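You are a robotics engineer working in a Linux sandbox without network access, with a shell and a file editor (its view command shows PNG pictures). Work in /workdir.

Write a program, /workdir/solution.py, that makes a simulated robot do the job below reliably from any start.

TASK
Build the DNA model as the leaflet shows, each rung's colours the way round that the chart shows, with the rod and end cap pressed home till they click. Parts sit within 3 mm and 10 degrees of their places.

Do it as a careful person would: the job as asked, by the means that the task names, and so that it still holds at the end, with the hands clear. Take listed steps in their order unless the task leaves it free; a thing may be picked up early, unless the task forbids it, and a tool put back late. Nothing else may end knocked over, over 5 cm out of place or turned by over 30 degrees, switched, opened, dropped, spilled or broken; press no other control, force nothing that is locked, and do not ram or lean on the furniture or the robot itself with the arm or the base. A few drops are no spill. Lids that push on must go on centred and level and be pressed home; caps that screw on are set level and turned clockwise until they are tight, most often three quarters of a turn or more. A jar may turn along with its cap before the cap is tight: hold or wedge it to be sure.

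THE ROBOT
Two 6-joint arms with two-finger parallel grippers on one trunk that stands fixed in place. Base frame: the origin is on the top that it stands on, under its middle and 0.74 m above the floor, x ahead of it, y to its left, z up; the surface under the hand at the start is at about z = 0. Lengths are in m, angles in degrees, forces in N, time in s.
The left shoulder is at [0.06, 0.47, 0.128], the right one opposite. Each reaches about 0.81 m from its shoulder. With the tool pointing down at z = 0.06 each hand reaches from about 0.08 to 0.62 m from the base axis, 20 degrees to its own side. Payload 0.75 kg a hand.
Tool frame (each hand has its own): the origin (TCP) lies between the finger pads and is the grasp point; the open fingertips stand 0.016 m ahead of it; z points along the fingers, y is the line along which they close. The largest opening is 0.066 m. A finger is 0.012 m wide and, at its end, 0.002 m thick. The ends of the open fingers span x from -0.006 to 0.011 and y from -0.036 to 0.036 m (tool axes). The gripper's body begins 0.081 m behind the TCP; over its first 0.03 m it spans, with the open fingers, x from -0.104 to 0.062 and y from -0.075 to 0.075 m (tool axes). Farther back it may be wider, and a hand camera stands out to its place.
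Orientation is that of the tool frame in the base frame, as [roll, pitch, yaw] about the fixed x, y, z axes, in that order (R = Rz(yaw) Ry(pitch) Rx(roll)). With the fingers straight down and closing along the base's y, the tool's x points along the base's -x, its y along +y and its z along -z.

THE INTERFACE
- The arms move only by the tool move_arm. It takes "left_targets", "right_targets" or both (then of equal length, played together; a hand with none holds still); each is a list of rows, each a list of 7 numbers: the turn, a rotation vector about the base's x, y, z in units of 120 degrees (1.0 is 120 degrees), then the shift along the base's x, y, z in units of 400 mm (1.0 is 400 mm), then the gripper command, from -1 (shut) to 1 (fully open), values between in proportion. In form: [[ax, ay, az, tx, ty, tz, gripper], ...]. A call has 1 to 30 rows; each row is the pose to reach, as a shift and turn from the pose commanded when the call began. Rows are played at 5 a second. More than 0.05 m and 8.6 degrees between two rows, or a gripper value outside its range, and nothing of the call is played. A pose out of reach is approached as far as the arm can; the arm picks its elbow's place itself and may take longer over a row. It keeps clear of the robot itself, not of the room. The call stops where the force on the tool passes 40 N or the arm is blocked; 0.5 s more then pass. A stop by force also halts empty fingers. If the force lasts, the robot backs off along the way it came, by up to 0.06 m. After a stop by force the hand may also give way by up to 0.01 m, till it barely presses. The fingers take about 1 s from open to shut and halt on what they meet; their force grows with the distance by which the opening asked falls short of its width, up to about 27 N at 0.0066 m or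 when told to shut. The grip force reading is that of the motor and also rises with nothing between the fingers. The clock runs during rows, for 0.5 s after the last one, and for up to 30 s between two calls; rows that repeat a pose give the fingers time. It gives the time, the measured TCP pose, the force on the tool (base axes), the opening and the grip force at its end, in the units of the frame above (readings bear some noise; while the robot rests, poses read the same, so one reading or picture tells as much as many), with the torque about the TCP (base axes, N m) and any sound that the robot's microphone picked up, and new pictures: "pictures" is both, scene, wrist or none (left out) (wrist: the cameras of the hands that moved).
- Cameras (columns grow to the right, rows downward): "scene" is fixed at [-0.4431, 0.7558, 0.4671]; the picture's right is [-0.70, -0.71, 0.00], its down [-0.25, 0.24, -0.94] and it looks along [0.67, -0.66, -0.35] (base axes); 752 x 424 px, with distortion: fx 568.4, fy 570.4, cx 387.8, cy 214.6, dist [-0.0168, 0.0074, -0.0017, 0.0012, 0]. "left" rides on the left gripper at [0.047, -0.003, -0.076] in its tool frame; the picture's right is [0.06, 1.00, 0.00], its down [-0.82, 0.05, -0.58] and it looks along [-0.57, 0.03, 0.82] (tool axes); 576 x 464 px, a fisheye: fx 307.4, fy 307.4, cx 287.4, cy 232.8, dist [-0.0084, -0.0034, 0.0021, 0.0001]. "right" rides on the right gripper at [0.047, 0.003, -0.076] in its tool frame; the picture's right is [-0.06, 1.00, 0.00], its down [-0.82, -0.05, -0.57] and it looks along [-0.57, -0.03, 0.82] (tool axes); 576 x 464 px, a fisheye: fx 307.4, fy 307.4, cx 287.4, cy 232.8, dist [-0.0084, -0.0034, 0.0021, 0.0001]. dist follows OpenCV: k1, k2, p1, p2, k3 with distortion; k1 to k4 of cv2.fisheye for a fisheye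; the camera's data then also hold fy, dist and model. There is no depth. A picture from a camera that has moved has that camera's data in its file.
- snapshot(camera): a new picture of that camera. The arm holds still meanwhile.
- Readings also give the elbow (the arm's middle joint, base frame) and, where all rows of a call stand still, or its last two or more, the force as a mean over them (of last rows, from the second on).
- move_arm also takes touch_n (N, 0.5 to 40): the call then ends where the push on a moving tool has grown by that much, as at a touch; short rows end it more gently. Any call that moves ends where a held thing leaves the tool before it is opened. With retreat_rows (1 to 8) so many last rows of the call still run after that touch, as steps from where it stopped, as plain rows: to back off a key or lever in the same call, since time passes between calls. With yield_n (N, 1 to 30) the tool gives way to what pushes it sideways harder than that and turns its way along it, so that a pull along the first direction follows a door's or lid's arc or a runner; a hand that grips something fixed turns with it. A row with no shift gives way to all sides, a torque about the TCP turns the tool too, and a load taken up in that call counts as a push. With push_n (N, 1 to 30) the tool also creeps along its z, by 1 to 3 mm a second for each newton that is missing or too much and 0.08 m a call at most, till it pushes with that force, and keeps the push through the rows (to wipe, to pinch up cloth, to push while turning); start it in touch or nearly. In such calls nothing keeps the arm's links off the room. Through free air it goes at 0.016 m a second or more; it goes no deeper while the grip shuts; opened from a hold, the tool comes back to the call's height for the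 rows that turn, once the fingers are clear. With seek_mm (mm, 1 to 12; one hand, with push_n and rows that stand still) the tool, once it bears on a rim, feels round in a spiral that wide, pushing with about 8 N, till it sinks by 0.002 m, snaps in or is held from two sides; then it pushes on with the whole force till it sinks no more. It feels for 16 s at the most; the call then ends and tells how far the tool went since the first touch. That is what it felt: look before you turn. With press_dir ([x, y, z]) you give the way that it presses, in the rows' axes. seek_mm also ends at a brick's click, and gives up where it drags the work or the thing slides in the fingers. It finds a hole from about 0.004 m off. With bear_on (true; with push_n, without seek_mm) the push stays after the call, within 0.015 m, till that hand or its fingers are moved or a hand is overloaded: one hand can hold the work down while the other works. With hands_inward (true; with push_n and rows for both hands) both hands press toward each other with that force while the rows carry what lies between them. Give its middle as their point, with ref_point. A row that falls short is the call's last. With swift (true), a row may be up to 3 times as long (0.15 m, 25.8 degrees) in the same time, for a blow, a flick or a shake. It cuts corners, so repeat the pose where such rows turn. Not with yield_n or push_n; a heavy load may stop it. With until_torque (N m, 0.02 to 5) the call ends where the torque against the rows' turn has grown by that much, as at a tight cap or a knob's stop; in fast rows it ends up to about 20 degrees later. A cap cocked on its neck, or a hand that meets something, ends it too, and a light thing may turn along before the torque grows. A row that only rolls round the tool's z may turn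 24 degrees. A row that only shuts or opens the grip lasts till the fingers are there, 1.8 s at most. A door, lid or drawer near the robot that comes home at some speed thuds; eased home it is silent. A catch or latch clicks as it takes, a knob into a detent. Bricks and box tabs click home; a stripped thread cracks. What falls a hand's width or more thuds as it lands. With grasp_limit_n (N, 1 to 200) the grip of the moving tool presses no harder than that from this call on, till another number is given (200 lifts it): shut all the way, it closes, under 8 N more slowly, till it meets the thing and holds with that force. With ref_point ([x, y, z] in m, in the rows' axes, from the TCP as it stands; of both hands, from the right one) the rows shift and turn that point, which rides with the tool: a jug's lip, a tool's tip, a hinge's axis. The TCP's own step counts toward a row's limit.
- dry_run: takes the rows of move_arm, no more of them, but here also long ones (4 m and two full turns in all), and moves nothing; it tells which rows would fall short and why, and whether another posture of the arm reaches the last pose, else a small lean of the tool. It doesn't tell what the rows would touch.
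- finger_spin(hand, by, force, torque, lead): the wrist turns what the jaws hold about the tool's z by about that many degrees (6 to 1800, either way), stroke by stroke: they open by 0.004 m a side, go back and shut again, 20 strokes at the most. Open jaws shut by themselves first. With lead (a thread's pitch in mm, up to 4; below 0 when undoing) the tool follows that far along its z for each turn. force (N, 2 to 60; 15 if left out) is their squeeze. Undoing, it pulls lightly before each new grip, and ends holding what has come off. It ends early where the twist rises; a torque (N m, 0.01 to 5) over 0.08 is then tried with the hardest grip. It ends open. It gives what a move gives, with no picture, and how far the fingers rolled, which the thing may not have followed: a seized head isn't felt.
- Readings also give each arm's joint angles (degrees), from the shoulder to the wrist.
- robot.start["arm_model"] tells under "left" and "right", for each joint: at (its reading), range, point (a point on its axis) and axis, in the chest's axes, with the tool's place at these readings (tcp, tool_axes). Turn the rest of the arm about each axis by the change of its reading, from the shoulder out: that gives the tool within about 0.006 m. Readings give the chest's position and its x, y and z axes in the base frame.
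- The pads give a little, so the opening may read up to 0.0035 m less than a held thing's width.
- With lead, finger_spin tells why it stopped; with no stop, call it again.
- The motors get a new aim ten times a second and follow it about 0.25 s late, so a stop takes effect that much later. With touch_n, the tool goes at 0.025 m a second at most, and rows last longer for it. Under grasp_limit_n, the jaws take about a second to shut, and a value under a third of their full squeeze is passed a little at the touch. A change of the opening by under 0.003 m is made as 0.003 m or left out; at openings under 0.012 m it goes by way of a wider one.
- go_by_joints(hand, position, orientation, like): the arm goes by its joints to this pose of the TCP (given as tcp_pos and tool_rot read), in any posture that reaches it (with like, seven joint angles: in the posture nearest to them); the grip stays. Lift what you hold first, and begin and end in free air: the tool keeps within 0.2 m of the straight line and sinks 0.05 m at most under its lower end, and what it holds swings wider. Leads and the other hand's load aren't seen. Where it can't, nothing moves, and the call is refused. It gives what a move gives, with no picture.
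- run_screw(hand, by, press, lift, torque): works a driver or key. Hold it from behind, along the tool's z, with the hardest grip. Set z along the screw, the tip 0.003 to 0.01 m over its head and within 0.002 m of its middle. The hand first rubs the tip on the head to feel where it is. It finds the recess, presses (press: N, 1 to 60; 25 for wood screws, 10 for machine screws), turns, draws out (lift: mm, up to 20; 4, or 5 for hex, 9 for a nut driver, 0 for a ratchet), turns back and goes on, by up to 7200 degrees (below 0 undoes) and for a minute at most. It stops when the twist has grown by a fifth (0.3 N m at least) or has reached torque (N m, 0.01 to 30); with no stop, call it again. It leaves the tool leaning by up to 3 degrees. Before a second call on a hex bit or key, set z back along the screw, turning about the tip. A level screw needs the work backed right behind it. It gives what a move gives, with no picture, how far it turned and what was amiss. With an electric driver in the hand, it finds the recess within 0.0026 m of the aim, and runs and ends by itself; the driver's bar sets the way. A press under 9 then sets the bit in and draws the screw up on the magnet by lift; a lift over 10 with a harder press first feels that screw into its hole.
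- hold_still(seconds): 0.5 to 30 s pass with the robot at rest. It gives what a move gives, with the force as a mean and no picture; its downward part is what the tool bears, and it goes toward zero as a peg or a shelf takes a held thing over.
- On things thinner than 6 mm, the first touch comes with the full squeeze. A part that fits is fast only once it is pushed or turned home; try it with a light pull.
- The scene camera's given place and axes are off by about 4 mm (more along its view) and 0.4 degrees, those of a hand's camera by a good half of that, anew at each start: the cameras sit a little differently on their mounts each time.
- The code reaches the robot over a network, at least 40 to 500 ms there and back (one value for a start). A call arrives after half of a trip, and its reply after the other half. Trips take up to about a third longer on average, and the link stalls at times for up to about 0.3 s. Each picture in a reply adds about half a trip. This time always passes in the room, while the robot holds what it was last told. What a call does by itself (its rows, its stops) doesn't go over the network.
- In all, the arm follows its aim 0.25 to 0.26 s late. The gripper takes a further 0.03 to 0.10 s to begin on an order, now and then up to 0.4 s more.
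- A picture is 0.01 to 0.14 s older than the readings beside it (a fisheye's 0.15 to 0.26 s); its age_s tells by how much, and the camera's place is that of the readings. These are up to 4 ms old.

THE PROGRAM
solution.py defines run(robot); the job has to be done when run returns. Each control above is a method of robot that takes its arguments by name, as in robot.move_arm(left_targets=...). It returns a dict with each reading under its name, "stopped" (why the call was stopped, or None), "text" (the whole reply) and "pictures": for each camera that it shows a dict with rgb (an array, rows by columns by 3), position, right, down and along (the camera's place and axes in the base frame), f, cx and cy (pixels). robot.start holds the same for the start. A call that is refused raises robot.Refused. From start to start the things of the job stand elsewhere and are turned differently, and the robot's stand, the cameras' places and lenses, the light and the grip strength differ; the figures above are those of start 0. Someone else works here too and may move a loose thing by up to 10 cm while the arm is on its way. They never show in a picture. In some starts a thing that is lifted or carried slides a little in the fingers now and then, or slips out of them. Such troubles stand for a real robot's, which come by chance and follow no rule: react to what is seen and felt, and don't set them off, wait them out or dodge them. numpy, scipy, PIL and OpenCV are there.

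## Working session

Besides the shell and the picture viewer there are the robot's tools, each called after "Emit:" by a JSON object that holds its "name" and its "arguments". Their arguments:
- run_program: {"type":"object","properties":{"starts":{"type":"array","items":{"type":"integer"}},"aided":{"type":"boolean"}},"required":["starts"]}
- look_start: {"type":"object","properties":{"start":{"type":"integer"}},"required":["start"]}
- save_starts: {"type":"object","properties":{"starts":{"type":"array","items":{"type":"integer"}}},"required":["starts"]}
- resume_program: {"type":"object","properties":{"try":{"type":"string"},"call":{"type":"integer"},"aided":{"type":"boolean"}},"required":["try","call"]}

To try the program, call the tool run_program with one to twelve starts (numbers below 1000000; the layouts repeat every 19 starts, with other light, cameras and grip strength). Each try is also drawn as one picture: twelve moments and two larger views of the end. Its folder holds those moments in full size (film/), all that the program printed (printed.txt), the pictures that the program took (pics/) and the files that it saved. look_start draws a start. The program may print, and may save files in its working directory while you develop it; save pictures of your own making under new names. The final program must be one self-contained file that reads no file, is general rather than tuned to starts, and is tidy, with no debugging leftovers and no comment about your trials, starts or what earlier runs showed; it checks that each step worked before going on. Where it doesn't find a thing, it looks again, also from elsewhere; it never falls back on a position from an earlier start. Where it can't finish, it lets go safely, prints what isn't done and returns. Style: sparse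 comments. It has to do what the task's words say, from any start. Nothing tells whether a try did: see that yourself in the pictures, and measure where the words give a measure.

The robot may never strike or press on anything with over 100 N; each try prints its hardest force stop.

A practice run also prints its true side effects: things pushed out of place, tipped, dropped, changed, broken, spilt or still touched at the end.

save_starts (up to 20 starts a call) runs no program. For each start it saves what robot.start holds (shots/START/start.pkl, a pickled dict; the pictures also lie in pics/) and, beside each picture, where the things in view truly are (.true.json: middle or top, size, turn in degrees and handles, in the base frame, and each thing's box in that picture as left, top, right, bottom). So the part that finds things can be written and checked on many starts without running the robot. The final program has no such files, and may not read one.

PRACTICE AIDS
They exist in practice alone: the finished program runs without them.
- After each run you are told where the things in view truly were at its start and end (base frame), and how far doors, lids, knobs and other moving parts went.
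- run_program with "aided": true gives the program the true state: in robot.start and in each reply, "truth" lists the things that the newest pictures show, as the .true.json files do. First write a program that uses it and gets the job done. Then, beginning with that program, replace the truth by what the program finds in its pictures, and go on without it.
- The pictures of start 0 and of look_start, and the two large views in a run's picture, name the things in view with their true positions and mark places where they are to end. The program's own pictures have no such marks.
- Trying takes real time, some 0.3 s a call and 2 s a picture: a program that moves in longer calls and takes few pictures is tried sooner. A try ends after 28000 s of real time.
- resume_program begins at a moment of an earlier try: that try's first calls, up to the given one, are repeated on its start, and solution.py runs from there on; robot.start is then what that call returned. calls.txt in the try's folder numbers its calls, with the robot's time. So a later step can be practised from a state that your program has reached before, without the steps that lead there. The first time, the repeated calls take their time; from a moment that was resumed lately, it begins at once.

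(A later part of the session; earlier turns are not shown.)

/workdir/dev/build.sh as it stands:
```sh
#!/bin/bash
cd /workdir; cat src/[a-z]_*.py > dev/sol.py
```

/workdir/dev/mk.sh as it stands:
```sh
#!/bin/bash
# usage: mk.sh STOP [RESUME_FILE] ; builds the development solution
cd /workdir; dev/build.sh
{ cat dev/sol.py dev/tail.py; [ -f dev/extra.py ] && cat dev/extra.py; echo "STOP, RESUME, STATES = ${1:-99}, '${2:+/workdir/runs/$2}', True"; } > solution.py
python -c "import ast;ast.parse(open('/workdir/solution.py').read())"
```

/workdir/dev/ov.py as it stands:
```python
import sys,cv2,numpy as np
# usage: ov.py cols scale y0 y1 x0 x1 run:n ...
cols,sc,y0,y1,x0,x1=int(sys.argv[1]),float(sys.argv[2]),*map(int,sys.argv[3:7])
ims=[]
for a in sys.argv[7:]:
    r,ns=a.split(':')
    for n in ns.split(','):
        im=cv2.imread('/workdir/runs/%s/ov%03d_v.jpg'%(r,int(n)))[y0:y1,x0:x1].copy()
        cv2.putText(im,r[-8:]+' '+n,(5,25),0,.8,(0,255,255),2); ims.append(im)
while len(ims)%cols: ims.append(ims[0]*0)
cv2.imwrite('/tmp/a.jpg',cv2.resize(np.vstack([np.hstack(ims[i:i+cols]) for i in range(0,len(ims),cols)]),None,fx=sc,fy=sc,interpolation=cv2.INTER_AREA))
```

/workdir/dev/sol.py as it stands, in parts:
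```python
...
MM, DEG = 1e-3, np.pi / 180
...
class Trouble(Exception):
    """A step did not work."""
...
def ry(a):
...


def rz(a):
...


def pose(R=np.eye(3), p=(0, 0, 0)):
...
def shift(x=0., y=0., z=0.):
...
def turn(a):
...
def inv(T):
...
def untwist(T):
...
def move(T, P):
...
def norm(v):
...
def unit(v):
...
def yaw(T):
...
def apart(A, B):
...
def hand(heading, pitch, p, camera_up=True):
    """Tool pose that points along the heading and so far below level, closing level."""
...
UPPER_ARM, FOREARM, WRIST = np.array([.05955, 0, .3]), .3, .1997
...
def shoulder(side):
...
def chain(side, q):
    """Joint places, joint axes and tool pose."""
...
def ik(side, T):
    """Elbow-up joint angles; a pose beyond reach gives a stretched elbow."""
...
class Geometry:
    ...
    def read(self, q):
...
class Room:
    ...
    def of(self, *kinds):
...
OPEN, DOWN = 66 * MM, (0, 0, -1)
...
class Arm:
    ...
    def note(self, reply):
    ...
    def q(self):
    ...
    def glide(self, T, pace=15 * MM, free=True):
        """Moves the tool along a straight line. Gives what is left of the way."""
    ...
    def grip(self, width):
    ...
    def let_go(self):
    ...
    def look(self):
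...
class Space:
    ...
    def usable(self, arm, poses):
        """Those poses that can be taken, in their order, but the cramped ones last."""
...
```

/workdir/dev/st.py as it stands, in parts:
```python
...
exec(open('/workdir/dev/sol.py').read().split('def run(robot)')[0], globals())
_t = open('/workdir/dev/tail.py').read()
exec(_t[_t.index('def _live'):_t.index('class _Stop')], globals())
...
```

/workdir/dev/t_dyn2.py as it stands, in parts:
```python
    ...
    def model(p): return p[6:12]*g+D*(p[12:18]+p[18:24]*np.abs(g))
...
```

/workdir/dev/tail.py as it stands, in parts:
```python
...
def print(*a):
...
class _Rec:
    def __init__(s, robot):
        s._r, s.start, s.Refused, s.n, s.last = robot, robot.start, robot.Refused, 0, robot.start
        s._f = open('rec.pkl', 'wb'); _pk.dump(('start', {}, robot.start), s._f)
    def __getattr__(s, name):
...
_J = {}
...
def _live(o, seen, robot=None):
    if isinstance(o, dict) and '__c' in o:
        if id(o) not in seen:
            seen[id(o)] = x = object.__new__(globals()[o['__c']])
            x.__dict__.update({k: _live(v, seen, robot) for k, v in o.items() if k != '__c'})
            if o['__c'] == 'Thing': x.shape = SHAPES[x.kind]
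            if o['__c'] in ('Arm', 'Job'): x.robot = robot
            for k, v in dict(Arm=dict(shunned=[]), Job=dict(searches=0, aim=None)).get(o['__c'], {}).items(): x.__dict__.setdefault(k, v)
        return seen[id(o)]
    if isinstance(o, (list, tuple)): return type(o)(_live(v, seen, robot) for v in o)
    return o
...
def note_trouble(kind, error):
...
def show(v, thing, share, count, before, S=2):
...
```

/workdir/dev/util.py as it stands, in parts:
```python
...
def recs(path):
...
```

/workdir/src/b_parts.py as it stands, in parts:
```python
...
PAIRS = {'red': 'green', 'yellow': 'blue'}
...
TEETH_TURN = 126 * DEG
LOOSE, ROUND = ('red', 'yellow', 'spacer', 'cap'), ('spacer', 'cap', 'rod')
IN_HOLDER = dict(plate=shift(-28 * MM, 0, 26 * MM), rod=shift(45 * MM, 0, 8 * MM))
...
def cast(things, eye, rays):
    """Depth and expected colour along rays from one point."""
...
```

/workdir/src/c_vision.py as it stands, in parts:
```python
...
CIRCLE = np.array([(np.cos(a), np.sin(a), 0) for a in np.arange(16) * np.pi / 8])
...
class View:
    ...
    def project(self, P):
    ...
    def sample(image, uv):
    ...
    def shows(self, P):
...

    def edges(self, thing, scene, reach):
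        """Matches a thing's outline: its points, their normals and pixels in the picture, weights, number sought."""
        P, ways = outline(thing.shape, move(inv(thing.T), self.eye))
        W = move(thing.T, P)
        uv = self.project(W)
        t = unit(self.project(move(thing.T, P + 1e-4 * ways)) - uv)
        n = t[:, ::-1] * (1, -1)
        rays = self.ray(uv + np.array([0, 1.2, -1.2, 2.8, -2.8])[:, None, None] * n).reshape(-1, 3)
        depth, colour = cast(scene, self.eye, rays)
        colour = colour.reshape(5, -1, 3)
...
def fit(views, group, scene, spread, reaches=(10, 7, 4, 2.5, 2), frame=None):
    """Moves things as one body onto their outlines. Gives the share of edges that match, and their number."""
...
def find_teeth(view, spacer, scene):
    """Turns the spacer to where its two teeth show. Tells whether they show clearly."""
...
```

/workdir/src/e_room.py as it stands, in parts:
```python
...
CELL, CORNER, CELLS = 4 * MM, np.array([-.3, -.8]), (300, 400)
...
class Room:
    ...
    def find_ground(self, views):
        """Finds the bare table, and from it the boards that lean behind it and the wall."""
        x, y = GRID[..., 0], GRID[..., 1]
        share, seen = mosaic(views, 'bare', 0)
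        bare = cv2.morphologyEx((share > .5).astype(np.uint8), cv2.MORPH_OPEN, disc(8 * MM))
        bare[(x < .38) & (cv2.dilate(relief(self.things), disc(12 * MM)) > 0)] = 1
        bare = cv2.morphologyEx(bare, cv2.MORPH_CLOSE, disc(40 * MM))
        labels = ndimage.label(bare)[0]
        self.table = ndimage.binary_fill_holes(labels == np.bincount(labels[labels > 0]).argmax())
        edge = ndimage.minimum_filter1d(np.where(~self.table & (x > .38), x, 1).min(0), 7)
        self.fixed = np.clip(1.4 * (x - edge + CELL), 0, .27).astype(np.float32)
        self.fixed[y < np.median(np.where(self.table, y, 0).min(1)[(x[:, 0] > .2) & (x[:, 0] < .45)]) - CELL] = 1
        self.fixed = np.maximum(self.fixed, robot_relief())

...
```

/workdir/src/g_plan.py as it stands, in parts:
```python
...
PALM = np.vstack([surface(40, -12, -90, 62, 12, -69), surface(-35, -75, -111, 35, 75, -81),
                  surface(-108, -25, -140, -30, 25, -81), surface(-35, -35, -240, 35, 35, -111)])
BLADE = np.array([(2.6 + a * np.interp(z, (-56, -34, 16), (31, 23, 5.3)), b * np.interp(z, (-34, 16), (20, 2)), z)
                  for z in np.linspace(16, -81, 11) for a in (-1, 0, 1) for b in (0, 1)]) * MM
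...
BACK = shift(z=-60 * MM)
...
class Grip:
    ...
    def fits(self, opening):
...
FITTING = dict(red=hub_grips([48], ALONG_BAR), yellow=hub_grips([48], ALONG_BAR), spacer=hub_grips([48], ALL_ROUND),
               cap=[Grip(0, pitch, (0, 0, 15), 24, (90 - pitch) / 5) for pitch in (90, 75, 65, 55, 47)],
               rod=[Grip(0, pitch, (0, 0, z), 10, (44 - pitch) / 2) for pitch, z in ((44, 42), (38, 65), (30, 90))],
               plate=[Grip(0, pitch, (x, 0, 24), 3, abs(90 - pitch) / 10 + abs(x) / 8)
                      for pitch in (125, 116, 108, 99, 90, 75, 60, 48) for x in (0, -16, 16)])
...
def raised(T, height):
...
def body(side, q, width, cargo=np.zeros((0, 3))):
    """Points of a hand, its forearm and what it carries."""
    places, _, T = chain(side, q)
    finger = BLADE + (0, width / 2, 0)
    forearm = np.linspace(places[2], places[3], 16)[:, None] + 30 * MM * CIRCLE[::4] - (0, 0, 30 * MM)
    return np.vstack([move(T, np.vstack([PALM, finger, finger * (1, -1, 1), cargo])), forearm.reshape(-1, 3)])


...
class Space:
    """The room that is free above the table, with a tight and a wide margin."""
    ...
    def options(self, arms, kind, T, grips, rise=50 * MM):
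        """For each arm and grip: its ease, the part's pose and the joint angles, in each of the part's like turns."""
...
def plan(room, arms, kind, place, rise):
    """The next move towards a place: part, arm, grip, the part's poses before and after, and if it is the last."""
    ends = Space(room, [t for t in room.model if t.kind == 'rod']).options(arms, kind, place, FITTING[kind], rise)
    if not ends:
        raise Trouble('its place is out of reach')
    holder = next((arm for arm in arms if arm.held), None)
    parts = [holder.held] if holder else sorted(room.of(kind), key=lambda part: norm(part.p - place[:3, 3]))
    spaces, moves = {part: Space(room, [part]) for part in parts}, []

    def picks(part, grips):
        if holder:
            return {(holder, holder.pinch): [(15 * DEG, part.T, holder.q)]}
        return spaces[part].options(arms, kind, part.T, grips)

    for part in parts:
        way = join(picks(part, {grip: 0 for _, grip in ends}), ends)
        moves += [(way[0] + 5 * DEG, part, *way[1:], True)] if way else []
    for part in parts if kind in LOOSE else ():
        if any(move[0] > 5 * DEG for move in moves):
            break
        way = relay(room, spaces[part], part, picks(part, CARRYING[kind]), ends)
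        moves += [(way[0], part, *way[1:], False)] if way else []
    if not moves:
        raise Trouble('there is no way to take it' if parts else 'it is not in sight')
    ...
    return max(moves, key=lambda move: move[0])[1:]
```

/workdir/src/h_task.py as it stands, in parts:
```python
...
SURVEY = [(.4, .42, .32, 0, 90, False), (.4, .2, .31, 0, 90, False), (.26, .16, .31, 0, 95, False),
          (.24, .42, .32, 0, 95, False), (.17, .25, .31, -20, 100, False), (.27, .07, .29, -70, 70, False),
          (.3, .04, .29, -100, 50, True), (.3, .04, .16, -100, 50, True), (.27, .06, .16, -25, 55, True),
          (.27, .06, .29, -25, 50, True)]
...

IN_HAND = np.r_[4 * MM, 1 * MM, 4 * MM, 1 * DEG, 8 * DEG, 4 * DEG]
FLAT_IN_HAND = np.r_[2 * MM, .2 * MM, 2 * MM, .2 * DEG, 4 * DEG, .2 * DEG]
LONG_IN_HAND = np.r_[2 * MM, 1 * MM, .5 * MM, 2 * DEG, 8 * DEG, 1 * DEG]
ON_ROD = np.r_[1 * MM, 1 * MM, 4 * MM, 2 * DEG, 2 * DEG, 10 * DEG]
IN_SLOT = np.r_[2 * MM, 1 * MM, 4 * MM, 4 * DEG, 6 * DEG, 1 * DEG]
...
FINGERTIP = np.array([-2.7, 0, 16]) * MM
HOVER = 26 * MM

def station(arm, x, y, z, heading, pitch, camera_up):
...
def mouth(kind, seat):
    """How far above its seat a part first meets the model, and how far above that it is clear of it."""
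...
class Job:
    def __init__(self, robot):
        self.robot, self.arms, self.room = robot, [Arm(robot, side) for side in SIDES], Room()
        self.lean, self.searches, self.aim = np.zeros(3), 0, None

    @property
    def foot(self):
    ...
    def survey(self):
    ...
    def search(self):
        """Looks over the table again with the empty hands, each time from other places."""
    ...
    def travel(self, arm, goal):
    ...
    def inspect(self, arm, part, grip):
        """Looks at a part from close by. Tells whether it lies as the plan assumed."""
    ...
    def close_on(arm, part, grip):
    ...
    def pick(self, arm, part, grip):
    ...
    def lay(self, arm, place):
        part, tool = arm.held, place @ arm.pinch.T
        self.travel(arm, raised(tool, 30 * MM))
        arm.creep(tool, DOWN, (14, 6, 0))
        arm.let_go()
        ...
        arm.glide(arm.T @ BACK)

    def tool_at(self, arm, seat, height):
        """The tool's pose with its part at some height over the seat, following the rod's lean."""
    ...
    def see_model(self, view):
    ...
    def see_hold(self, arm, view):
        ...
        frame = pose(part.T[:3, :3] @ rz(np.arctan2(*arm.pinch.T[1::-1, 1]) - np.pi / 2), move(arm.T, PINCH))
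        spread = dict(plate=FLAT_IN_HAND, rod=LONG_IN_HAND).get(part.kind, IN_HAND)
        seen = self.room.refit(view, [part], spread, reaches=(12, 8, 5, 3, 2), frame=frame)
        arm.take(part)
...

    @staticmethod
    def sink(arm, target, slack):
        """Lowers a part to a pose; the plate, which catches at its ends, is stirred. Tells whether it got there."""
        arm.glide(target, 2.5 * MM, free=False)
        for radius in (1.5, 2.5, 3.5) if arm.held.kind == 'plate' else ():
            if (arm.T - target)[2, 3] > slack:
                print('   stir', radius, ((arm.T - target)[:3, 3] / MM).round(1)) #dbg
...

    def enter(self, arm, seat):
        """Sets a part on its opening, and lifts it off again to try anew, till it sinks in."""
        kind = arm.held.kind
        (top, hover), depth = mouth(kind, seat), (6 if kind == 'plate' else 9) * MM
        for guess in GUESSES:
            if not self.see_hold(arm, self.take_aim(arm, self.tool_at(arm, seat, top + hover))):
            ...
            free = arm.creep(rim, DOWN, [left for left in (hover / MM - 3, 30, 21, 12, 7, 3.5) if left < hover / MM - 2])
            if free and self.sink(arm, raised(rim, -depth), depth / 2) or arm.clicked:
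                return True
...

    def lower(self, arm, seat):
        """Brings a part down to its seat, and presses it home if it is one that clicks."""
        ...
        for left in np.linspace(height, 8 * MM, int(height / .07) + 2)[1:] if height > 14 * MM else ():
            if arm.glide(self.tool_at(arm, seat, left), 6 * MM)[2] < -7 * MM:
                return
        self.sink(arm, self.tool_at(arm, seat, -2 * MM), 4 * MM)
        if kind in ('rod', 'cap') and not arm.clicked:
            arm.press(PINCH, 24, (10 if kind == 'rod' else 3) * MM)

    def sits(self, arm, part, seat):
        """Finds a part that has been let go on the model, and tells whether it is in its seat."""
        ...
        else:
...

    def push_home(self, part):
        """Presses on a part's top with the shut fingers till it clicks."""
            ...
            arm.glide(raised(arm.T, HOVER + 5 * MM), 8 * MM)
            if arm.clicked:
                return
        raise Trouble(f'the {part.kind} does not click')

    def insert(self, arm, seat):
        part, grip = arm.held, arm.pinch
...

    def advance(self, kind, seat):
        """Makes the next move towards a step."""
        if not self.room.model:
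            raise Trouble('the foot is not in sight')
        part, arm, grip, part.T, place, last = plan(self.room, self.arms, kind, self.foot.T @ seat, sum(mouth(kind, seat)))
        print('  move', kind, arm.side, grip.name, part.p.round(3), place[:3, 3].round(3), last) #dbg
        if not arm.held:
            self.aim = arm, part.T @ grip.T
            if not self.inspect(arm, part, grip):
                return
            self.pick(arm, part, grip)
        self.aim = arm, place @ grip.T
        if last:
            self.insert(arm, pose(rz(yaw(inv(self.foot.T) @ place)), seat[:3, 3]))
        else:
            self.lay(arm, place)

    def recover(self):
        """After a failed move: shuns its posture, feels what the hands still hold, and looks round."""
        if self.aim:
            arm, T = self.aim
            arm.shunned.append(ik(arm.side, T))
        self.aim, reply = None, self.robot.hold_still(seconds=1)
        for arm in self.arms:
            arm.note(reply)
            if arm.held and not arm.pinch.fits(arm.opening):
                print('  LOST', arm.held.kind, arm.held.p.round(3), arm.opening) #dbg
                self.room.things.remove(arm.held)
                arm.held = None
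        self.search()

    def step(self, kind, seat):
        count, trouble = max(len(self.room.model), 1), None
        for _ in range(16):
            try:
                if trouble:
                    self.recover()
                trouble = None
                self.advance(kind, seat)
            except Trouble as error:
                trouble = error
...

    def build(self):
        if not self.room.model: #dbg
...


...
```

```bash
cd /workdir; cp -r src /tmp/src_022; python - <<'E'
import re
def sub(f,a,b):
    p='/workdir/src/'+f; s=open(p).read(); assert s.count(a)==1,(f,a,s.count(a)); open(p,'w').write(s.replace(a,b))
sub('g_plan.py','''    """Points of a hand, its forearm and what it carries."""
    places, _, T = chain(side, q)
    finger = BLADE + (0, width / 2, 0)
    forearm = np.linspace(places[2], places[3], 16)[:, None] + 30 * MM * CIRCLE[::4] - (0, 0, 30 * MM)
    return np.vstack([move(T, np.vstack([PALM, finger, finger * (1, -1, 1), cargo])), forearm.reshape(-1, 3)])
''','''    """Points of an arm, its hand and what it carries."""
    places, _, T = chain(side, q)
    finger = BLADE + (0, width / 2, 0)
    forearm = np.linspace(places[2], places[3], 16)[:, None] + 30 * MM * CIRCLE[::4] - (0, 0, 30 * MM)
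    crank = places[1] + rz(q[0]) @ ry(q[1]) @ (UPPER_ARM * (0, 0, 1)) + 42 * MM * CIRCLE[::2]
    return np.vstack([move(T, np.vstack([PALM, finger, finger * (1, -1, 1), cargo])), *forearm, crank])
''')
sub('g_plan.py','''    ends = Space(room, [t for t in room.model if t.kind == 'rod']).options(arms, kind, place, FITTING[kind], rise)
''','''    skip = [t for t in room.model if t.kind == 'rod'] + [arm.held for arm in arms]
    ends = Space(room, skip).options(arms, kind, place, FITTING[kind], rise)
''')
sub('e_room.py','''        self.fixed[y < np.median(np.where(self.table, y, 0).min(1)[(x[:, 0] > .2) & (x[:, 0] < .45)]) - CELL] = 1
''','''        wall = np.percentile(np.where(self.table, y, 0).min(1)[(x[:, 0] > .14) & (x[:, 0] < .45)], 85)
        self.fixed[y < wall - CELL] = 1
        print('wall', wall) #dbg
''')
sub('c_vision.py','''    def edges(self, thing, scene, reach):
''','''    def mismatch(self, scene, centre, radius):
        """How unlike the picture a scene looks round a point."""
        across = np.mgrid[-1:1:60j, -1:1:60j, :1].reshape(3, -1).T
        P = centre + radius * across[norm(across) < 1] @ self.T[:3, :3].T
        P = P[self.shows(P)]
        if not len(P):
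            return 1
        seen = self.sample(self.rgb, self.project(P)) / self.table
        d = np.log((seen + .1) / (cast(scene, self.eye, unit(P - self.eye))[1] + .1))
        light = d.mean(1)
        return np.minimum(norm(d - light[:, None]) + .5 * np.abs(light), .5).mean()

    def edges(self, thing, scene, reach):
''')
s=open('/workdir/src/h_task.py').read()
a=s.index('    def sits(self'); b=s.index('    def push_home(')
s=s[:a]+'''    def release(self, arm, seat):
        self.placed = arm, arm.held, seat
        with suppress(Trouble):
            self.lower(arm, seat)
        arm.let_go()
        arm.glide(arm.T @ BACK)

    def see_seat(self, view, part, due):
        """Finds a part that has been let go on the model. Tells whether it is there."""
        others, trials = [t for t in self.room.things if t is not part], []
        for a in (0, 12, -12, 24, -24, 36, -36, 54, -54, 72, -72, 90, -90) if part.kind in PAIRS else (0,):
            part.T = due @ turn(a * DEG)
            share, _ = fit([view], [part], others, IN_SLOT if part.kind == 'plate' else ON_ROD)
            trials.append((view.mismatch(others + [part], due[:3, 3], .06), part.T))
            show(view, part, share, _, due) #dbg
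            if share > .6:
                break
        mismatch, part.T = min(trials, key=lambda trial: trial[0])
        print('   THERE', part.kind, round(mismatch, 3), round(view.mismatch(others, due[:3, 3], .06), 3)) #dbg
        return mismatch < view.mismatch(others, due[:3, 3], .06)

    def verify(self, arm, part, seat):
        """Accepts the part that was let go on the model if it is in its seat, and else takes it again."""
        room, stand = self.room, self.foot.T @ seat @ arm.pinch.T @ BACK
        if apart(arm.T, stand)[0] > .03:
            self.travel(arm, stand)
        view = arm.look()
        if not self.see_model(view):
            raise Trouble('the model is not where it was')
        due = self.foot.T @ seat
        if not self.see_seat(view, part, due) and not (part.kind in CLICKING and arm.clicked):
            self.placed = None
            room.things.remove(part)
            raise Trouble('it is not on the model')
        if part.kind == 'spacer':
            find_teeth(view, part, room.things)
        off = untwist(inv(due) @ part.T)
        print('   CHECK', part.kind, (off / np.r_[[MM] * 3, [DEG] * 3]).round(1), arm.clicked) #dbg
        if part.kind in CLICKING or abs(off[2]) < 2.4 * MM and np.abs(off[4:]).max() < 8 * DEG:
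            part.T, self.placed = due, None
            self.unpressed = part.kind in CLICKING and not arm.clicked
            room.model.append(part)
            return
        self.close_on(arm, part, arm.pinch)
        if part.kind != 'plate':
            with suppress(Trouble):
                arm.glide(raised(arm.T, 3 * MM))
                arm.glide(self.tool_at(arm, seat, 7 * MM))
        self.release(arm, seat)

'''+s[b:]
a=s.index('    def insert(self'); b=s.index('    def build(')
s=s[:a]+'''    def advance(self, kind, seat):
        """Makes the next move towards a step."""
        if not self.room.model:
            raise Trouble('the foot is not in sight')
        if self.unpressed:
            return self.push_home(self.room.model[-1])
        if self.placed:
            return self.verify(*self.placed)
        part, arm, grip, part.T, place, last = plan(self.room, self.arms, kind, self.foot.T @ seat, sum(mouth(kind, seat)))
        print('  move', kind, arm.side, grip.name, part.p.round(3), place[:3, 3].round(3), last) #dbg
        if not arm.held:
            self.aim = arm, part.T @ grip.T
            if not self.inspect(arm, part, grip):
                return
            self.pick(arm, part, grip)
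        self.aim = arm, place @ grip.T
        if not last:
            return self.lay(arm, place)
        self.seat, arm.clicked = pose(rz(yaw(inv(self.foot.T) @ place)), seat[:3, 3]), False
        if self.enter(arm, self.seat):
            self.release(arm, self.seat)

    def recover(self):
        """After a failed move: shuns its posture, feels what the hands still hold, and looks round."""
        if self.aim:
            arm, T = self.aim
            arm.shunned.append(ik(arm.side, T))
        self.aim, reply = None, self.robot.hold_still(seconds=1)
        for arm in self.arms:
            arm.note(reply)
            if arm.held and not arm.pinch.fits(arm.opening):
                print('  LOST', arm.held.kind, arm.held.p.round(3), arm.opening) #dbg
                part, arm.held = arm.held, None
                if self.seat is not None and norm(part.p[:2] - (self.foot.T @ self.seat)[:2, 3]) < 15 * MM:
                    self.placed, part.T = (arm, part, self.seat), self.foot.T @ self.seat
                else:
                    self.room.things.remove(part)
        self.search()

    def step(self, kind, seat):
        count, trouble, self.seat = max(len(self.room.model), 1), None, None
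        for _ in range(24):
            try:
                if trouble:
                    self.recover()
                trouble = None
                self.advance(kind, seat)
            except Trouble as error:
                trouble = error
                print('  TROUBLE', kind, error) #dbg
                note_trouble(kind, error) #dbg
            if len(self.room.model) > count and not self.unpressed:
                for arm in self.arms:
                    arm.shunned = []
                return
        raise trouble or Trouble('it does not stay in place')

'''+s[b:]
open('/workdir/src/h_task.py','w').write(s)
sub('h_task.py','''            if arm.clicked:
                return
        raise Trouble(f'the {part.kind} does not click')''','''            if arm.clicked:
                self.unpressed = False
                return
        raise Trouble('it does not click')''')
sub('h_task.py','''        self.lean, self.searches, self.aim = np.zeros(3), 0, None
''','''        self.lean, self.searches, self.unpressed = np.zeros(3), 0, False
        self.aim = self.seat = self.placed = None
''')
sub('h_task.py',"if kind in ('rod', 'cap') and not arm.clicked:","if kind in CLICKING and not arm.clicked:")
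sub('b_parts.py',"LOOSE, ROUND = ('red', 'yellow', 'spacer', 'cap'), ('spacer', 'cap', 'rod')","LOOSE, ROUND, CLICKING = ('red', 'yellow', 'spacer', 'cap'), ('spacer', 'cap', 'rod'), ('rod', 'cap')")
sub('h_task.py','''        part, tool = arm.held, place @ arm.pinch.T
''','''        part, tool = arm.held, place @ inv(arm.hold)
''')
sub('h_task.py','''        """Lowers a part to a pose; the plate, which catches at its ends, is stirred. Tells whether it got there."""
        arm.glide(target, 2.5 * MM, free=False)
        for radius in (1.5, 2.5, 3.5) if arm.held.kind == 'plate' else ():
''','''        """Lowers a part to a pose, stirring it in ever wider circles if it catches. Tells whether it got there."""
        arm.glide(target, 2.5 * MM, free=False)
        for radius in radii:
''')
sub('h_task.py','def sink(arm, target, slack):','def sink(arm, target, slack, radii):')
sub('h_task.py','''        (top, hover), depth = mouth(kind, seat), (6 if kind == 'plate' else 9) * MM
''','''        (top, hover), depth = mouth(kind, seat), (9 if kind in LOOSE else 6) * MM
''')
sub('h_task.py','self.sink(arm, raised(rim, -depth), depth / 2) or','self.sink(arm, raised(rim, -depth), depth / 2, () if kind in LOOSE else STIR) or')
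sub('h_task.py','self.sink(arm, self.tool_at(arm, seat, -2 * MM), 4 * MM)',"self.sink(arm, self.tool_at(arm, seat, -2 * MM), 4 * MM, STIR if kind == 'plate' else ())")
sub('h_task.py','HOVER = 26 * MM','HOVER, STIR = 26 * MM, (1.5, 2.5, 3.5)')
p='/workdir/dev/tail.py'; s=open(p).read()
s=s.replace("Job=dict(searches=0, aim=None)","Job=dict(searches=0, aim=None, placed=None, seat=None, unpressed=False)")
open(p,'w').write(s)
E
dev/mk.sh 3 022_start4/ck01.pkl
```

```text
(no output)
```

Emit:
{"name": "resume_program", "arguments": {"try": "022_start4", "call": 73, "aided": true}}

```text
start 4: the program crashed; ended at 155 s after 0 calls; force stops 0; side effects: none; picture: runs/023_start4/film.png
truly, at the start (base frame, m): model foot middle [0.421, 0.037, 0.017], turned -100.0 degrees; black spacer middle [0.203, 0.395, 0.01], turned -20.0 degrees; red and green rung middle [0.288, -0.196, 0.012], turned -85.0 degrees; red and green rung middle [0.388, 0.305, 0.012], turned -4.0 degrees; yellow and blue rung middle [0.421, 0.495, 0.012], turned -170.0 degrees; yellow and blue rung middle [0.432, 0.169, 0.012], turned -173.0 degrees; yellow and blue rung middle [0.323, -0.468, 0.012], turned 38.0 degrees; red and green rung middle [0.395, 0.39, 0.012], turned -159.0 degrees; yellow and blue rung middle [0.436, -0.116, 0.012], turned 179.0 degrees; red and green rung middle [0.147, 0.286, 0.012], turned 111.0 degrees; red and green rung middle [0.424, 0.24, 0.012], turned 0.0 degrees; yellow and blue rung middle [0.221, 0.016, 0.012], turned -118.0 degrees; yellow and blue rung middle [0.464, -0.206, 0.012], turned -4.0 degrees; red and green rung middle [0.2, -0.327, 0.012], turned -77.0 degrees; name plate middle [0.387, -0.342, 0.043], turned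 34.0 degrees; centre rod middle [0.447, -0.301, 0.13], turned -56.0 degrees
truly, at the end (base frame, m): model foot middle [0.421, 0.037, 0.017], turned -100.0 degrees; black spacer middle [0.203, 0.395, 0.01], turned -20.0 degrees; red and green rung middle [0.288, -0.196, 0.012], turned -85.0 degrees; red and green rung middle [0.388, 0.305, 0.012], turned -4.0 degrees; yellow and blue rung middle [0.421, 0.495, 0.012], turned -170.0 degrees; yellow and blue rung middle [0.432, 0.169, 0.012], turned -173.0 degrees; yellow and blue rung middle [0.323, -0.468, 0.012], turned 38.0 degrees; red and green rung middle [0.395, 0.39, 0.012], turned -159.0 degrees; yellow and blue rung middle [0.436, -0.116, 0.012], turned 179.0 degrees; red and green rung middle [0.147, 0.286, 0.012], turned 111.0 degrees; red and green rung middle [0.424, 0.24, 0.012], turned 0.0 degrees; yellow and blue rung middle [0.221, 0.016, 0.012], turned -118.0 degrees; yellow and blue rung middle [0.464, -0.206, 0.012], turned -4.0 degrees; red and green rung middle [0.2, -0.327, 0.012], turned -77.0 degrees; name plate middle [0.376, 0.045, 0.028], turned 80.0 degrees; centre rod middle [0.447, -0.301, 0.13], turned -56.0 degrees
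FAILED TypeError("'function' object is not iterable") ['build', 'checkpoint', '_tower']
1 steps; 
Traceback (most recent call last):
  File "solution.py", line 1721, in run
    print('END', _tower())
                 ~~~~~~^^
  File "solution.py", line 1680, in _tower
    f = [t for t in tr if 'foot' in t['name']]
                    ^^
TypeError: 'function' object is not iterable
```

```bash
cd /workdir; sed -i "s/        s._f = open('rec.pkl', 'wb');/        s.truth = robot.start.get('truth', []); s._f = open('rec.pkl', 'wb');/" dev/tail.py; dev/mk.sh 3 022_start4/ck01.pkl
```

```text
(no output)
```

Emit:
{"name": "resume_program", "arguments": {"try": "022_start4", "call": 73, "aided": true}}

```text
start 4: the program ran to its end; ended at 275 s after 66 calls; force stops 0; side effects: none; picture: runs/024_start4/film.png
truly, at the start (base frame, m): model foot middle [0.421, 0.037, 0.017], turned -100.0 degrees; black spacer middle [0.203, 0.395, 0.01], turned -20.0 degrees; red and green rung middle [0.288, -0.196, 0.012], turned -85.0 degrees; red and green rung middle [0.388, 0.305, 0.012], turned -4.0 degrees; yellow and blue rung middle [0.421, 0.495, 0.012], turned -170.0 degrees; yellow and blue rung middle [0.432, 0.169, 0.012], turned -173.0 degrees; yellow and blue rung middle [0.323, -0.468, 0.012], turned 38.0 degrees; red and green rung middle [0.395, 0.39, 0.012], turned -159.0 degrees; yellow and blue rung middle [0.436, -0.116, 0.012], turned 179.0 degrees; red and green rung middle [0.147, 0.286, 0.012], turned 111.0 degrees; red and green rung middle [0.424, 0.24, 0.012], turned 0.0 degrees; yellow and blue rung middle [0.221, 0.016, 0.012], turned -118.0 degrees; yellow and blue rung middle [0.464, -0.206, 0.012], turned -4.0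 degrees; red and green rung middle [0.2, -0.327, 0.012], turned -77.0 degrees; name plate middle [0.387, -0.342, 0.043], turned 34.0 degrees; centre rod middle [0.447, -0.301, 0.13], turned -56.0 degrees
truly, at the end (base frame, m): model foot middle [0.421, 0.037, 0.017], turned -100.0 degrees; black spacer middle [0.421, 0.037, 0.04], turned -135.0 degrees; red and green rung middle [0.288, -0.196, 0.012], turned -85.0 degrees; red and green rung middle [0.388, 0.305, 0.012], turned -4.0 degrees; yellow and blue rung middle [0.421, 0.495, 0.012], turned -170.0 degrees; yellow and blue rung middle [0.432, 0.169, 0.012], turned -173.0 degrees; yellow and blue rung middle [0.323, -0.468, 0.012], turned 38.0 degrees; red and green rung middle [0.395, 0.39, 0.012], turned -159.0 degrees; yellow and blue rung middle [0.436, -0.116, 0.012], turned 179.0 degrees; red and green rung middle [0.424, 0.24, 0.012], turned 0.0 degrees; yellow and blue rung middle [0.221, 0.016, 0.012], turned -118.0 degrees; yellow and blue rung middle [0.464, -0.206, 0.012], turned -4.0 degrees; red and green rung middle [0.2, -0.327, 0.012], turned -77.0 degrees; name plate middle [0.376, 0.045, 0.028], turned 80.0 degrees; centre rod middle [0.421, 0.037, 0.134], turned 6.0 degrees; end cap middle [0.327, 0.506, 0.011], turned 18.0 degrees
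3 steps;
```

```bash
cd /workdir; grep -v glide runs/024_start4/log.txt | cut -c1-150
```

```text
TRUE foot [0.421, 0.037] -100 | nam:z11,a180,t0,d46
STEP 1 rod after call 73 t 155
  plan rod ends 15 merit 20
  move rod right (0, 44, (0, 0, 42)) [ 0.447 -0.303  0.008] [0.423 0.037 0.011] True
   75 fit holder share 0.69 84 [ 1.5  0.7 -0.2 -0.  -0.  -0.4]
   opening 0.0087 [ 1.1  0.1  0.6 -0.   0.1 -0. ]
   83 fit foot share 1.00 66 [ 2.  -0.2 -0.2 -0.   0.   0.3]
   83 fit rod share 0.72 33 [-0.1 -0.6  0.   0.1  0.4  0. ]
   HOLD rod True [ 1.  -0.7  0.5 -0.1  0.5 -0.1]
   stir 1.5 [0.6 1.5 6.3]
   stir 2.5 [-0.3  1.4  6.1]
   stir 3.5 [-0.4  1.3  6.1]
   SINK rod [-0.8 -0.7 -0.7]
   SINK rod [-1.  -0.9  3.6]
   press 3 [-0.   0.1 -0.1] [ 0. -0. -0.] [0.8 2.4 6.4] lead [-0.    1.31  0.62  0.53  0.04  0.  ] tq [-0.   1.8  1.1  0.4  0.  -0. ] False
   press 6 [-0.2  0.  -0.2] [-0.1 -0.1  0.2] [ 0.1 -2.2  8.8] lead [-0.03  1.85  0.62  1.18  0.28  0.01] tq [-0.   3.6  2.1  0.8  0.1 -0. ] False
   press 9 [-0.3  0.  -0.3] [-0.1 -0.1  0.2] [ 1.9  2.6 11.6] lead [-0.05  2.36  0.69  1.74  0.46  0.01] tq [-0.   5.5  3.2  1.1  0.1 -0. ] False
   REPLY 98 {'heard': 'snap'}
   press 12 [-0.3  0.1 -1.3] [-0.   0.1  0. ] [-1.6 -2.2 14.8] lead [-0.05  2.69  1.02  2.04  0.48  0.  ] tq [-0.   7.3  4.2  1.5  0.1 -0. ] True
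   102 fit foot share 0.92 162 [ 0.2  0.6 -0.6 -0.1 -0.  -0.2]
   102 fit rod share 0.70 68 [-0.1 -0.1 -0.8  0.1 -0.3 -0. ]
   THERE rod 0.191 0.203
   CHECK rod [-0.1 -0.1 -0.8  0.1 -0.3 -0. ] True
TRUE foot [0.421, 0.037] -100 | nam:z11,a180,t0,d46 cen:z12,a106,t0,d0
STEP 2 spacer after call 102 t 208
  plan spacer ends 15 merit 16
  move spacer left (120, 48, (0, 0, 12.5)) [0.204 0.391 0.   ] [0.423 0.035 0.029] True
   106 fit spacer share 0.91 70 [ 0.4  1.  -0.  -0.  -0.  -0. ]
   teeth -20 0.79 0.03
  plan spacer ends 15 merit 14
  move spacer left (132, 48, (0, 0, 12.5)) [ 0.204  0.392 -0.   ] [0.423 0.035 0.029] True
   108 fit spacer share 0.94 72 [-0.3  0.2 -0.   0.  -0.  -0. ]
   teeth 0 0.83 0.02
   opening 0.027 [ 0.4  0.5  1.3 -0.   0.3  0.1]
   top [-1.75 -0.5 ] 0.57 0.32 49
   116 fit spacer share 0.66 37 [-0.4  0.5 -1.7  3.4  2.8 -0. ]
   HOLD spacer True [ 1.9  0.   0.3  0.2 -4.1  0.2]
   SINK spacer [ 0.1 -0.7 -0.9]
   REPLY 124 {'heard': 'thud'}
   128 fit foot share 0.93 222 [-0.3  0.6  0.5 -0.  -0.1  0. ]
   128 fit spacer share 0.96 44 [ 0.4 -0.4  3.3  1.   0.7  0. ]
   THERE spacer 0.16 0.177
   teeth 18 0.32 0.13
   CHECK spacer [ 0.4 -0.4  3.3  1.1  0.5 18. ] False
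   opening 0.027 [-1.  -0.5  2.1  0.  -0.2  0.4]
   SINK spacer [0.1 0.6 1.4]
   139 fit foot share 0.99 230 [ 0.   0.   0.7 -0.1 -0.   0. ]
   139 fit spacer share 0.85 53 [ 0.   0.3 -0.7  1.4  0.9  0. ]
   THERE spacer 0.163 0.18
   teeth 0 0.26 0.14
   CHECK spacer [ 0.   0.3 -0.7  1.4  0.9  0. ] False
TRUE foot [0.421, 0.037] -100 | nam:z11,a180,t0,d46 bla:z30,a325,t0,d0 cen:z12,a106,t0,d0
STEP 3 red after call 139 t 275
END foot [0.421, 0.037] -100 | nam:z11,a180,t0,d46 bla:z30,a325,t0,d0 cen:z12,a106,t0,d0
```

```bash
cd /workdir; awk '/116 fit/,/THERE spacer/' runs/024_start4/log.txt | cut -c1-150; cd dev; python - <<'E'
from st import *
R=recs('/workdir/runs/024_start4')
for n in range(114,127):
    r=R[n-73][2]
    print(n,[(t['centre'],t['yaw'],t['tilt']) for t in r['truth'] if 'spacer' in t['name'] or 'rod' in t['name']], r.get('left_grip_width'))
E
grep -c thud ../runs/022*/log.txt; cd ../runs; python ../dev/ov.py 1 1 150 600 300 850 024_start4:116
```

```text
   116 fit spacer share 0.66 37 [-0.4  0.5 -1.7  3.4  2.8 -0. ]
   HOLD spacer True [ 1.9  0.   0.3  0.2 -4.1  0.2]
   glide left 50 [-1.1 -0.2 -0.2] 0.39 [-2.2  2.4 -0.9] [ 0.23  0.82 -0.33 -0.13  0.1   0.2 ]
   glide left 2 [-0.3  0.   0.3] 0.14 [-0.2  1.2  1.4] [-0.27  0.75  0.33  0.04  0.06  0.09]
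   glide left 9 [-0.3 -0.2 -1.3] 0.45 [ 4.8 -8.2  3.4] [-0.27 -0.78  0.33  0.1  -0.06 -0.2 ]
   glide left 6 [ 0.5  0.2 -1.6] 0.14 [ 4.8 -7.2  2.2] [-0.25 -0.82  0.33  0.13 -0.1  -0.2 ]
   glide left 5 [-0.1  0.6 -0.1] 0.24 [ 4.1 -7.   3.6] [-0.27 -0.82  0.33  0.13 -0.1  -0.16]
   glide left 13 [-0.1  0.7  0.9] 0.27 [ 4.4 -7.4  3. ] [-0.27 -1.11  0.71  0.25 -0.33 -0.07]
   SINK spacer [ 0.1 -0.7 -0.9]
   glide left 52 [ 0.4  0.2 -7.2] 0.57 [ 1.9 -2.6  3.3] [-0.18 -0.65  0.33  0.1  -0.1  -0.2 ]
   REPLY 124 {'heard': 'thud'}
   glide left 60 [-0.   0.3  9. ] 0.51 [ 0.8 -2.5 -1.3] [-0.27 -0.78 -0.33  0.07  0.1   0.2 ]
   glide left 39 [ 0.5  0.3 -2.7] 0.19 [ 0.9 -0.6  2.7] [-0.23  0.78  0.33  0.13 -0.1  -0.2 ]
   128 fit foot share 0.93 222 [-0.3  0.6  0.5 -0.  -0.1  0. ]
   128 fit spacer share 0.96 44 [ 0.4 -0.4  3.3  1.   0.7  0. ]
   THERE spacer 0.16 0.177
114 [([0.204, 0.396, 0.169], -20.0, 0), ([0.421, 0.037, 0.134], 6.0, 0)] 0.027
115 [([0.379, 0.012, 0.289], -119.0, 1), ([0.421, 0.037, 0.134], 6.0, 0)] 0.0252
116 [([0.379, 0.012, 0.289], -119.0, 1), ([0.421, 0.037, 0.134], 6.0, 0)] None
117 [([0.423, 0.038, 0.288], -119.0, 5), ([0.421, 0.037, 0.134], 6.0, 0)] 0.0252
118 [([0.422, 0.037, 0.286], -119.0, 5), ([0.421, 0.037, 0.134], 6.0, 0)] 0.0252
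119 [([0.422, 0.038, 0.279], -119.0, 5), ([0.421, 0.037, 0.134], 6.0, 0)] 0.0252
120 [([0.421, 0.037, 0.274], -119.0, 5), ([0.421, 0.037, 0.134], 6.0, 0)] 0.0252
121 [([0.422, 0.037, 0.269], -119.0, 5), ([0.421, 0.037, 0.134], 6.0, 0)] 0.0252
122 [([0.422, 0.037, 0.255], -119.0, 5), ([0.421, 0.037, 0.134], 6.0, 0)] 0.0252
123 [([0.421, 0.037, 0.21], -119.0, 5), ([0.421, 0.037, 0.134], 6.0, 0)] 0.0252
124 [([0.421, 0.037, 0.044], -117.0, 0), ([0.421, 0.037, 0.134], 6.0, 0)] 0.0502
125 [([0.421, 0.037, 0.044], -117.0, 0), ([0.421, 0.037, 0.134], 6.0, 0)] 0.0502
126 [([0.421, 0.037, 0.044], -117.0, 0), ([0.421, 0.037, 0.134], 6.0, 0)] 0.0502
../runs/022_start0/log.txt:0
../runs/022_start3/log.txt:0
../runs/022_start4/log.txt:0
../runs/022_start9/log.txt:0
```

View /tmp/a.jpg

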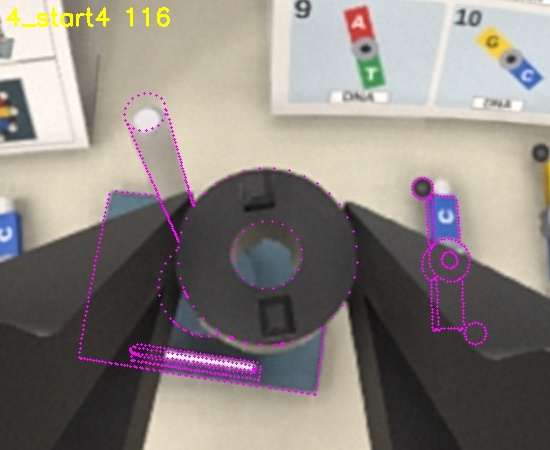

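```bash
cd /workdir; cat > dev/sub.py <<'E'
def sub(f,a,b):
    p='/workdir/src/'+f; s=open(p).read(); assert s.count(a)==1,(f,a,s.count(a)); open(p,'w').write(s.replace(a,b))
def cut(f,a,b,new):
    p='/workdir/src/'+f; s=open(p).read(); i=s.index(a); j=s.index(b,i) if b else len(s); open(p,'w').write(s[:i]+new+s[j:])
E
cd dev; python - <<'E'
from sub import *
cut('h_task.py','IN_HAND = np.r_[4','ON_ROD =','''# How far a part may shift (mm) and turn (degrees) in the fingers.
IN_HAND = dict(red=(4, 1, 4, 1, 8, 4), yellow=(4, 1, 4, 1, 8, 4), spacer=(4, 1, 4, .5, 1, 1), cap=(4, 1, 4, .5, 1, 1),
               plate=(2, .2, 2, .2, 4, .2), rod=(2, 1, .5, 2, 8, 1))
''')
sub('h_task.py',"        spread = dict(plate=FLAT_IN_HAND, rod=LONG_IN_HAND).get(part.kind, IN_HAND)\n","        spread = np.repeat((MM, DEG), 3) * IN_HAND[part.kind]\n")
sub('h_task.py',"6 * MM)[2] < -7 * MM","6 * MM)[2] < -12 * MM")
E
cat > probe_drop.py <<'E'

def _build(self):
    self.survey(); room = self.room; robot = _J['robot']
    dice = np.random.default_rng(int(abs(self.foot.p[0]) * 1e6))
    for kind in ('plate', 'rod', 'spacer', 'cap', 'red', 'yellow', 'red', 'yellow', 'red', 'yellow', 'red', 'yellow'):
        try:
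            parts = [t for t in room.of(kind) if not hasattr(t, 'gone')]
            part = parts[dice.integers(len(parts))]
            picks = Space(room, [part]).options(self.arms, kind, part.T, FITTING[kind])
            if not picks: continue
            (arm, grip), found = max(picks.items(), key=lambda kv: max(e[0] for e in kv[1]) - kv[0][1].cost)
            part.T = max(found, key=lambda e: e[0])[1]
            if not self.inspect(arm, part, grip): continue
            self.pick(arm, part, grip)
            h = dice.uniform(.06, .26)
            p = part.p * (.7, .7, 0) + (.08, 0, h)
            goal = pose(arm.T[:3, :3], p + arm.T[:3, 3] - part.p)
            goal = Space(room, [part]).usable(arm, [goal, raised(arm.T, h), raised(arm.T, .05)])[0]
            self.travel(arm, goal)
            arm.width = OPEN; arm.held = None; room.things.remove(part)
            arm.glide(shift(*dice.normal(0, .02, 2), .02) @ arm.T, 8 * MM)
            r = robot.hold_still(seconds=2)
            print('DROP', kind, round(h, 2), goal[:3, 3].round(2))
            arm.glide(raised(arm.T, .03))
        except Trouble as e:
            print('trouble', kind, e)
    for t in room.of(*LOOSE): t.gone = 1
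    seen = {}
    for arm in self.arms:
        for T in Space(room).usable(arm, [station(arm, *place) for place in SURVEY[:6]]):
            self.travel(arm, T); v = arm.look()
            show(v, self.foot, 0, 0, self.foot.T)
            for t in robot.truth:
                if t['tilt'] > 4: seen[t['name'], tuple(t['centre'])] = t
    for t in seen.values():
        c = np.array(t['centre']); print('FALLEN', t)
        arm = self.arms[int(c[1] < 0)]
        a = np.arctan2(*(c - shoulder(arm.side))[1::-1])
        for T in Space(room).usable(arm, [hand(a + d, p * DEG, c + (0, 0, .01), False) @ shift(z=-.07) for d, p in ((0, 80), (.5, 55), (-.5, 60))])[:2]:
            try:
                self.travel(arm, T); show(arm.look(), self.foot, 0, 0, self.foot.T)
            except Trouble as e: print(e)
Job.build = _build
E
cp probe_drop.py extra.py; ./mk.sh 99; rm extra.py
```

```text
(no output)
```

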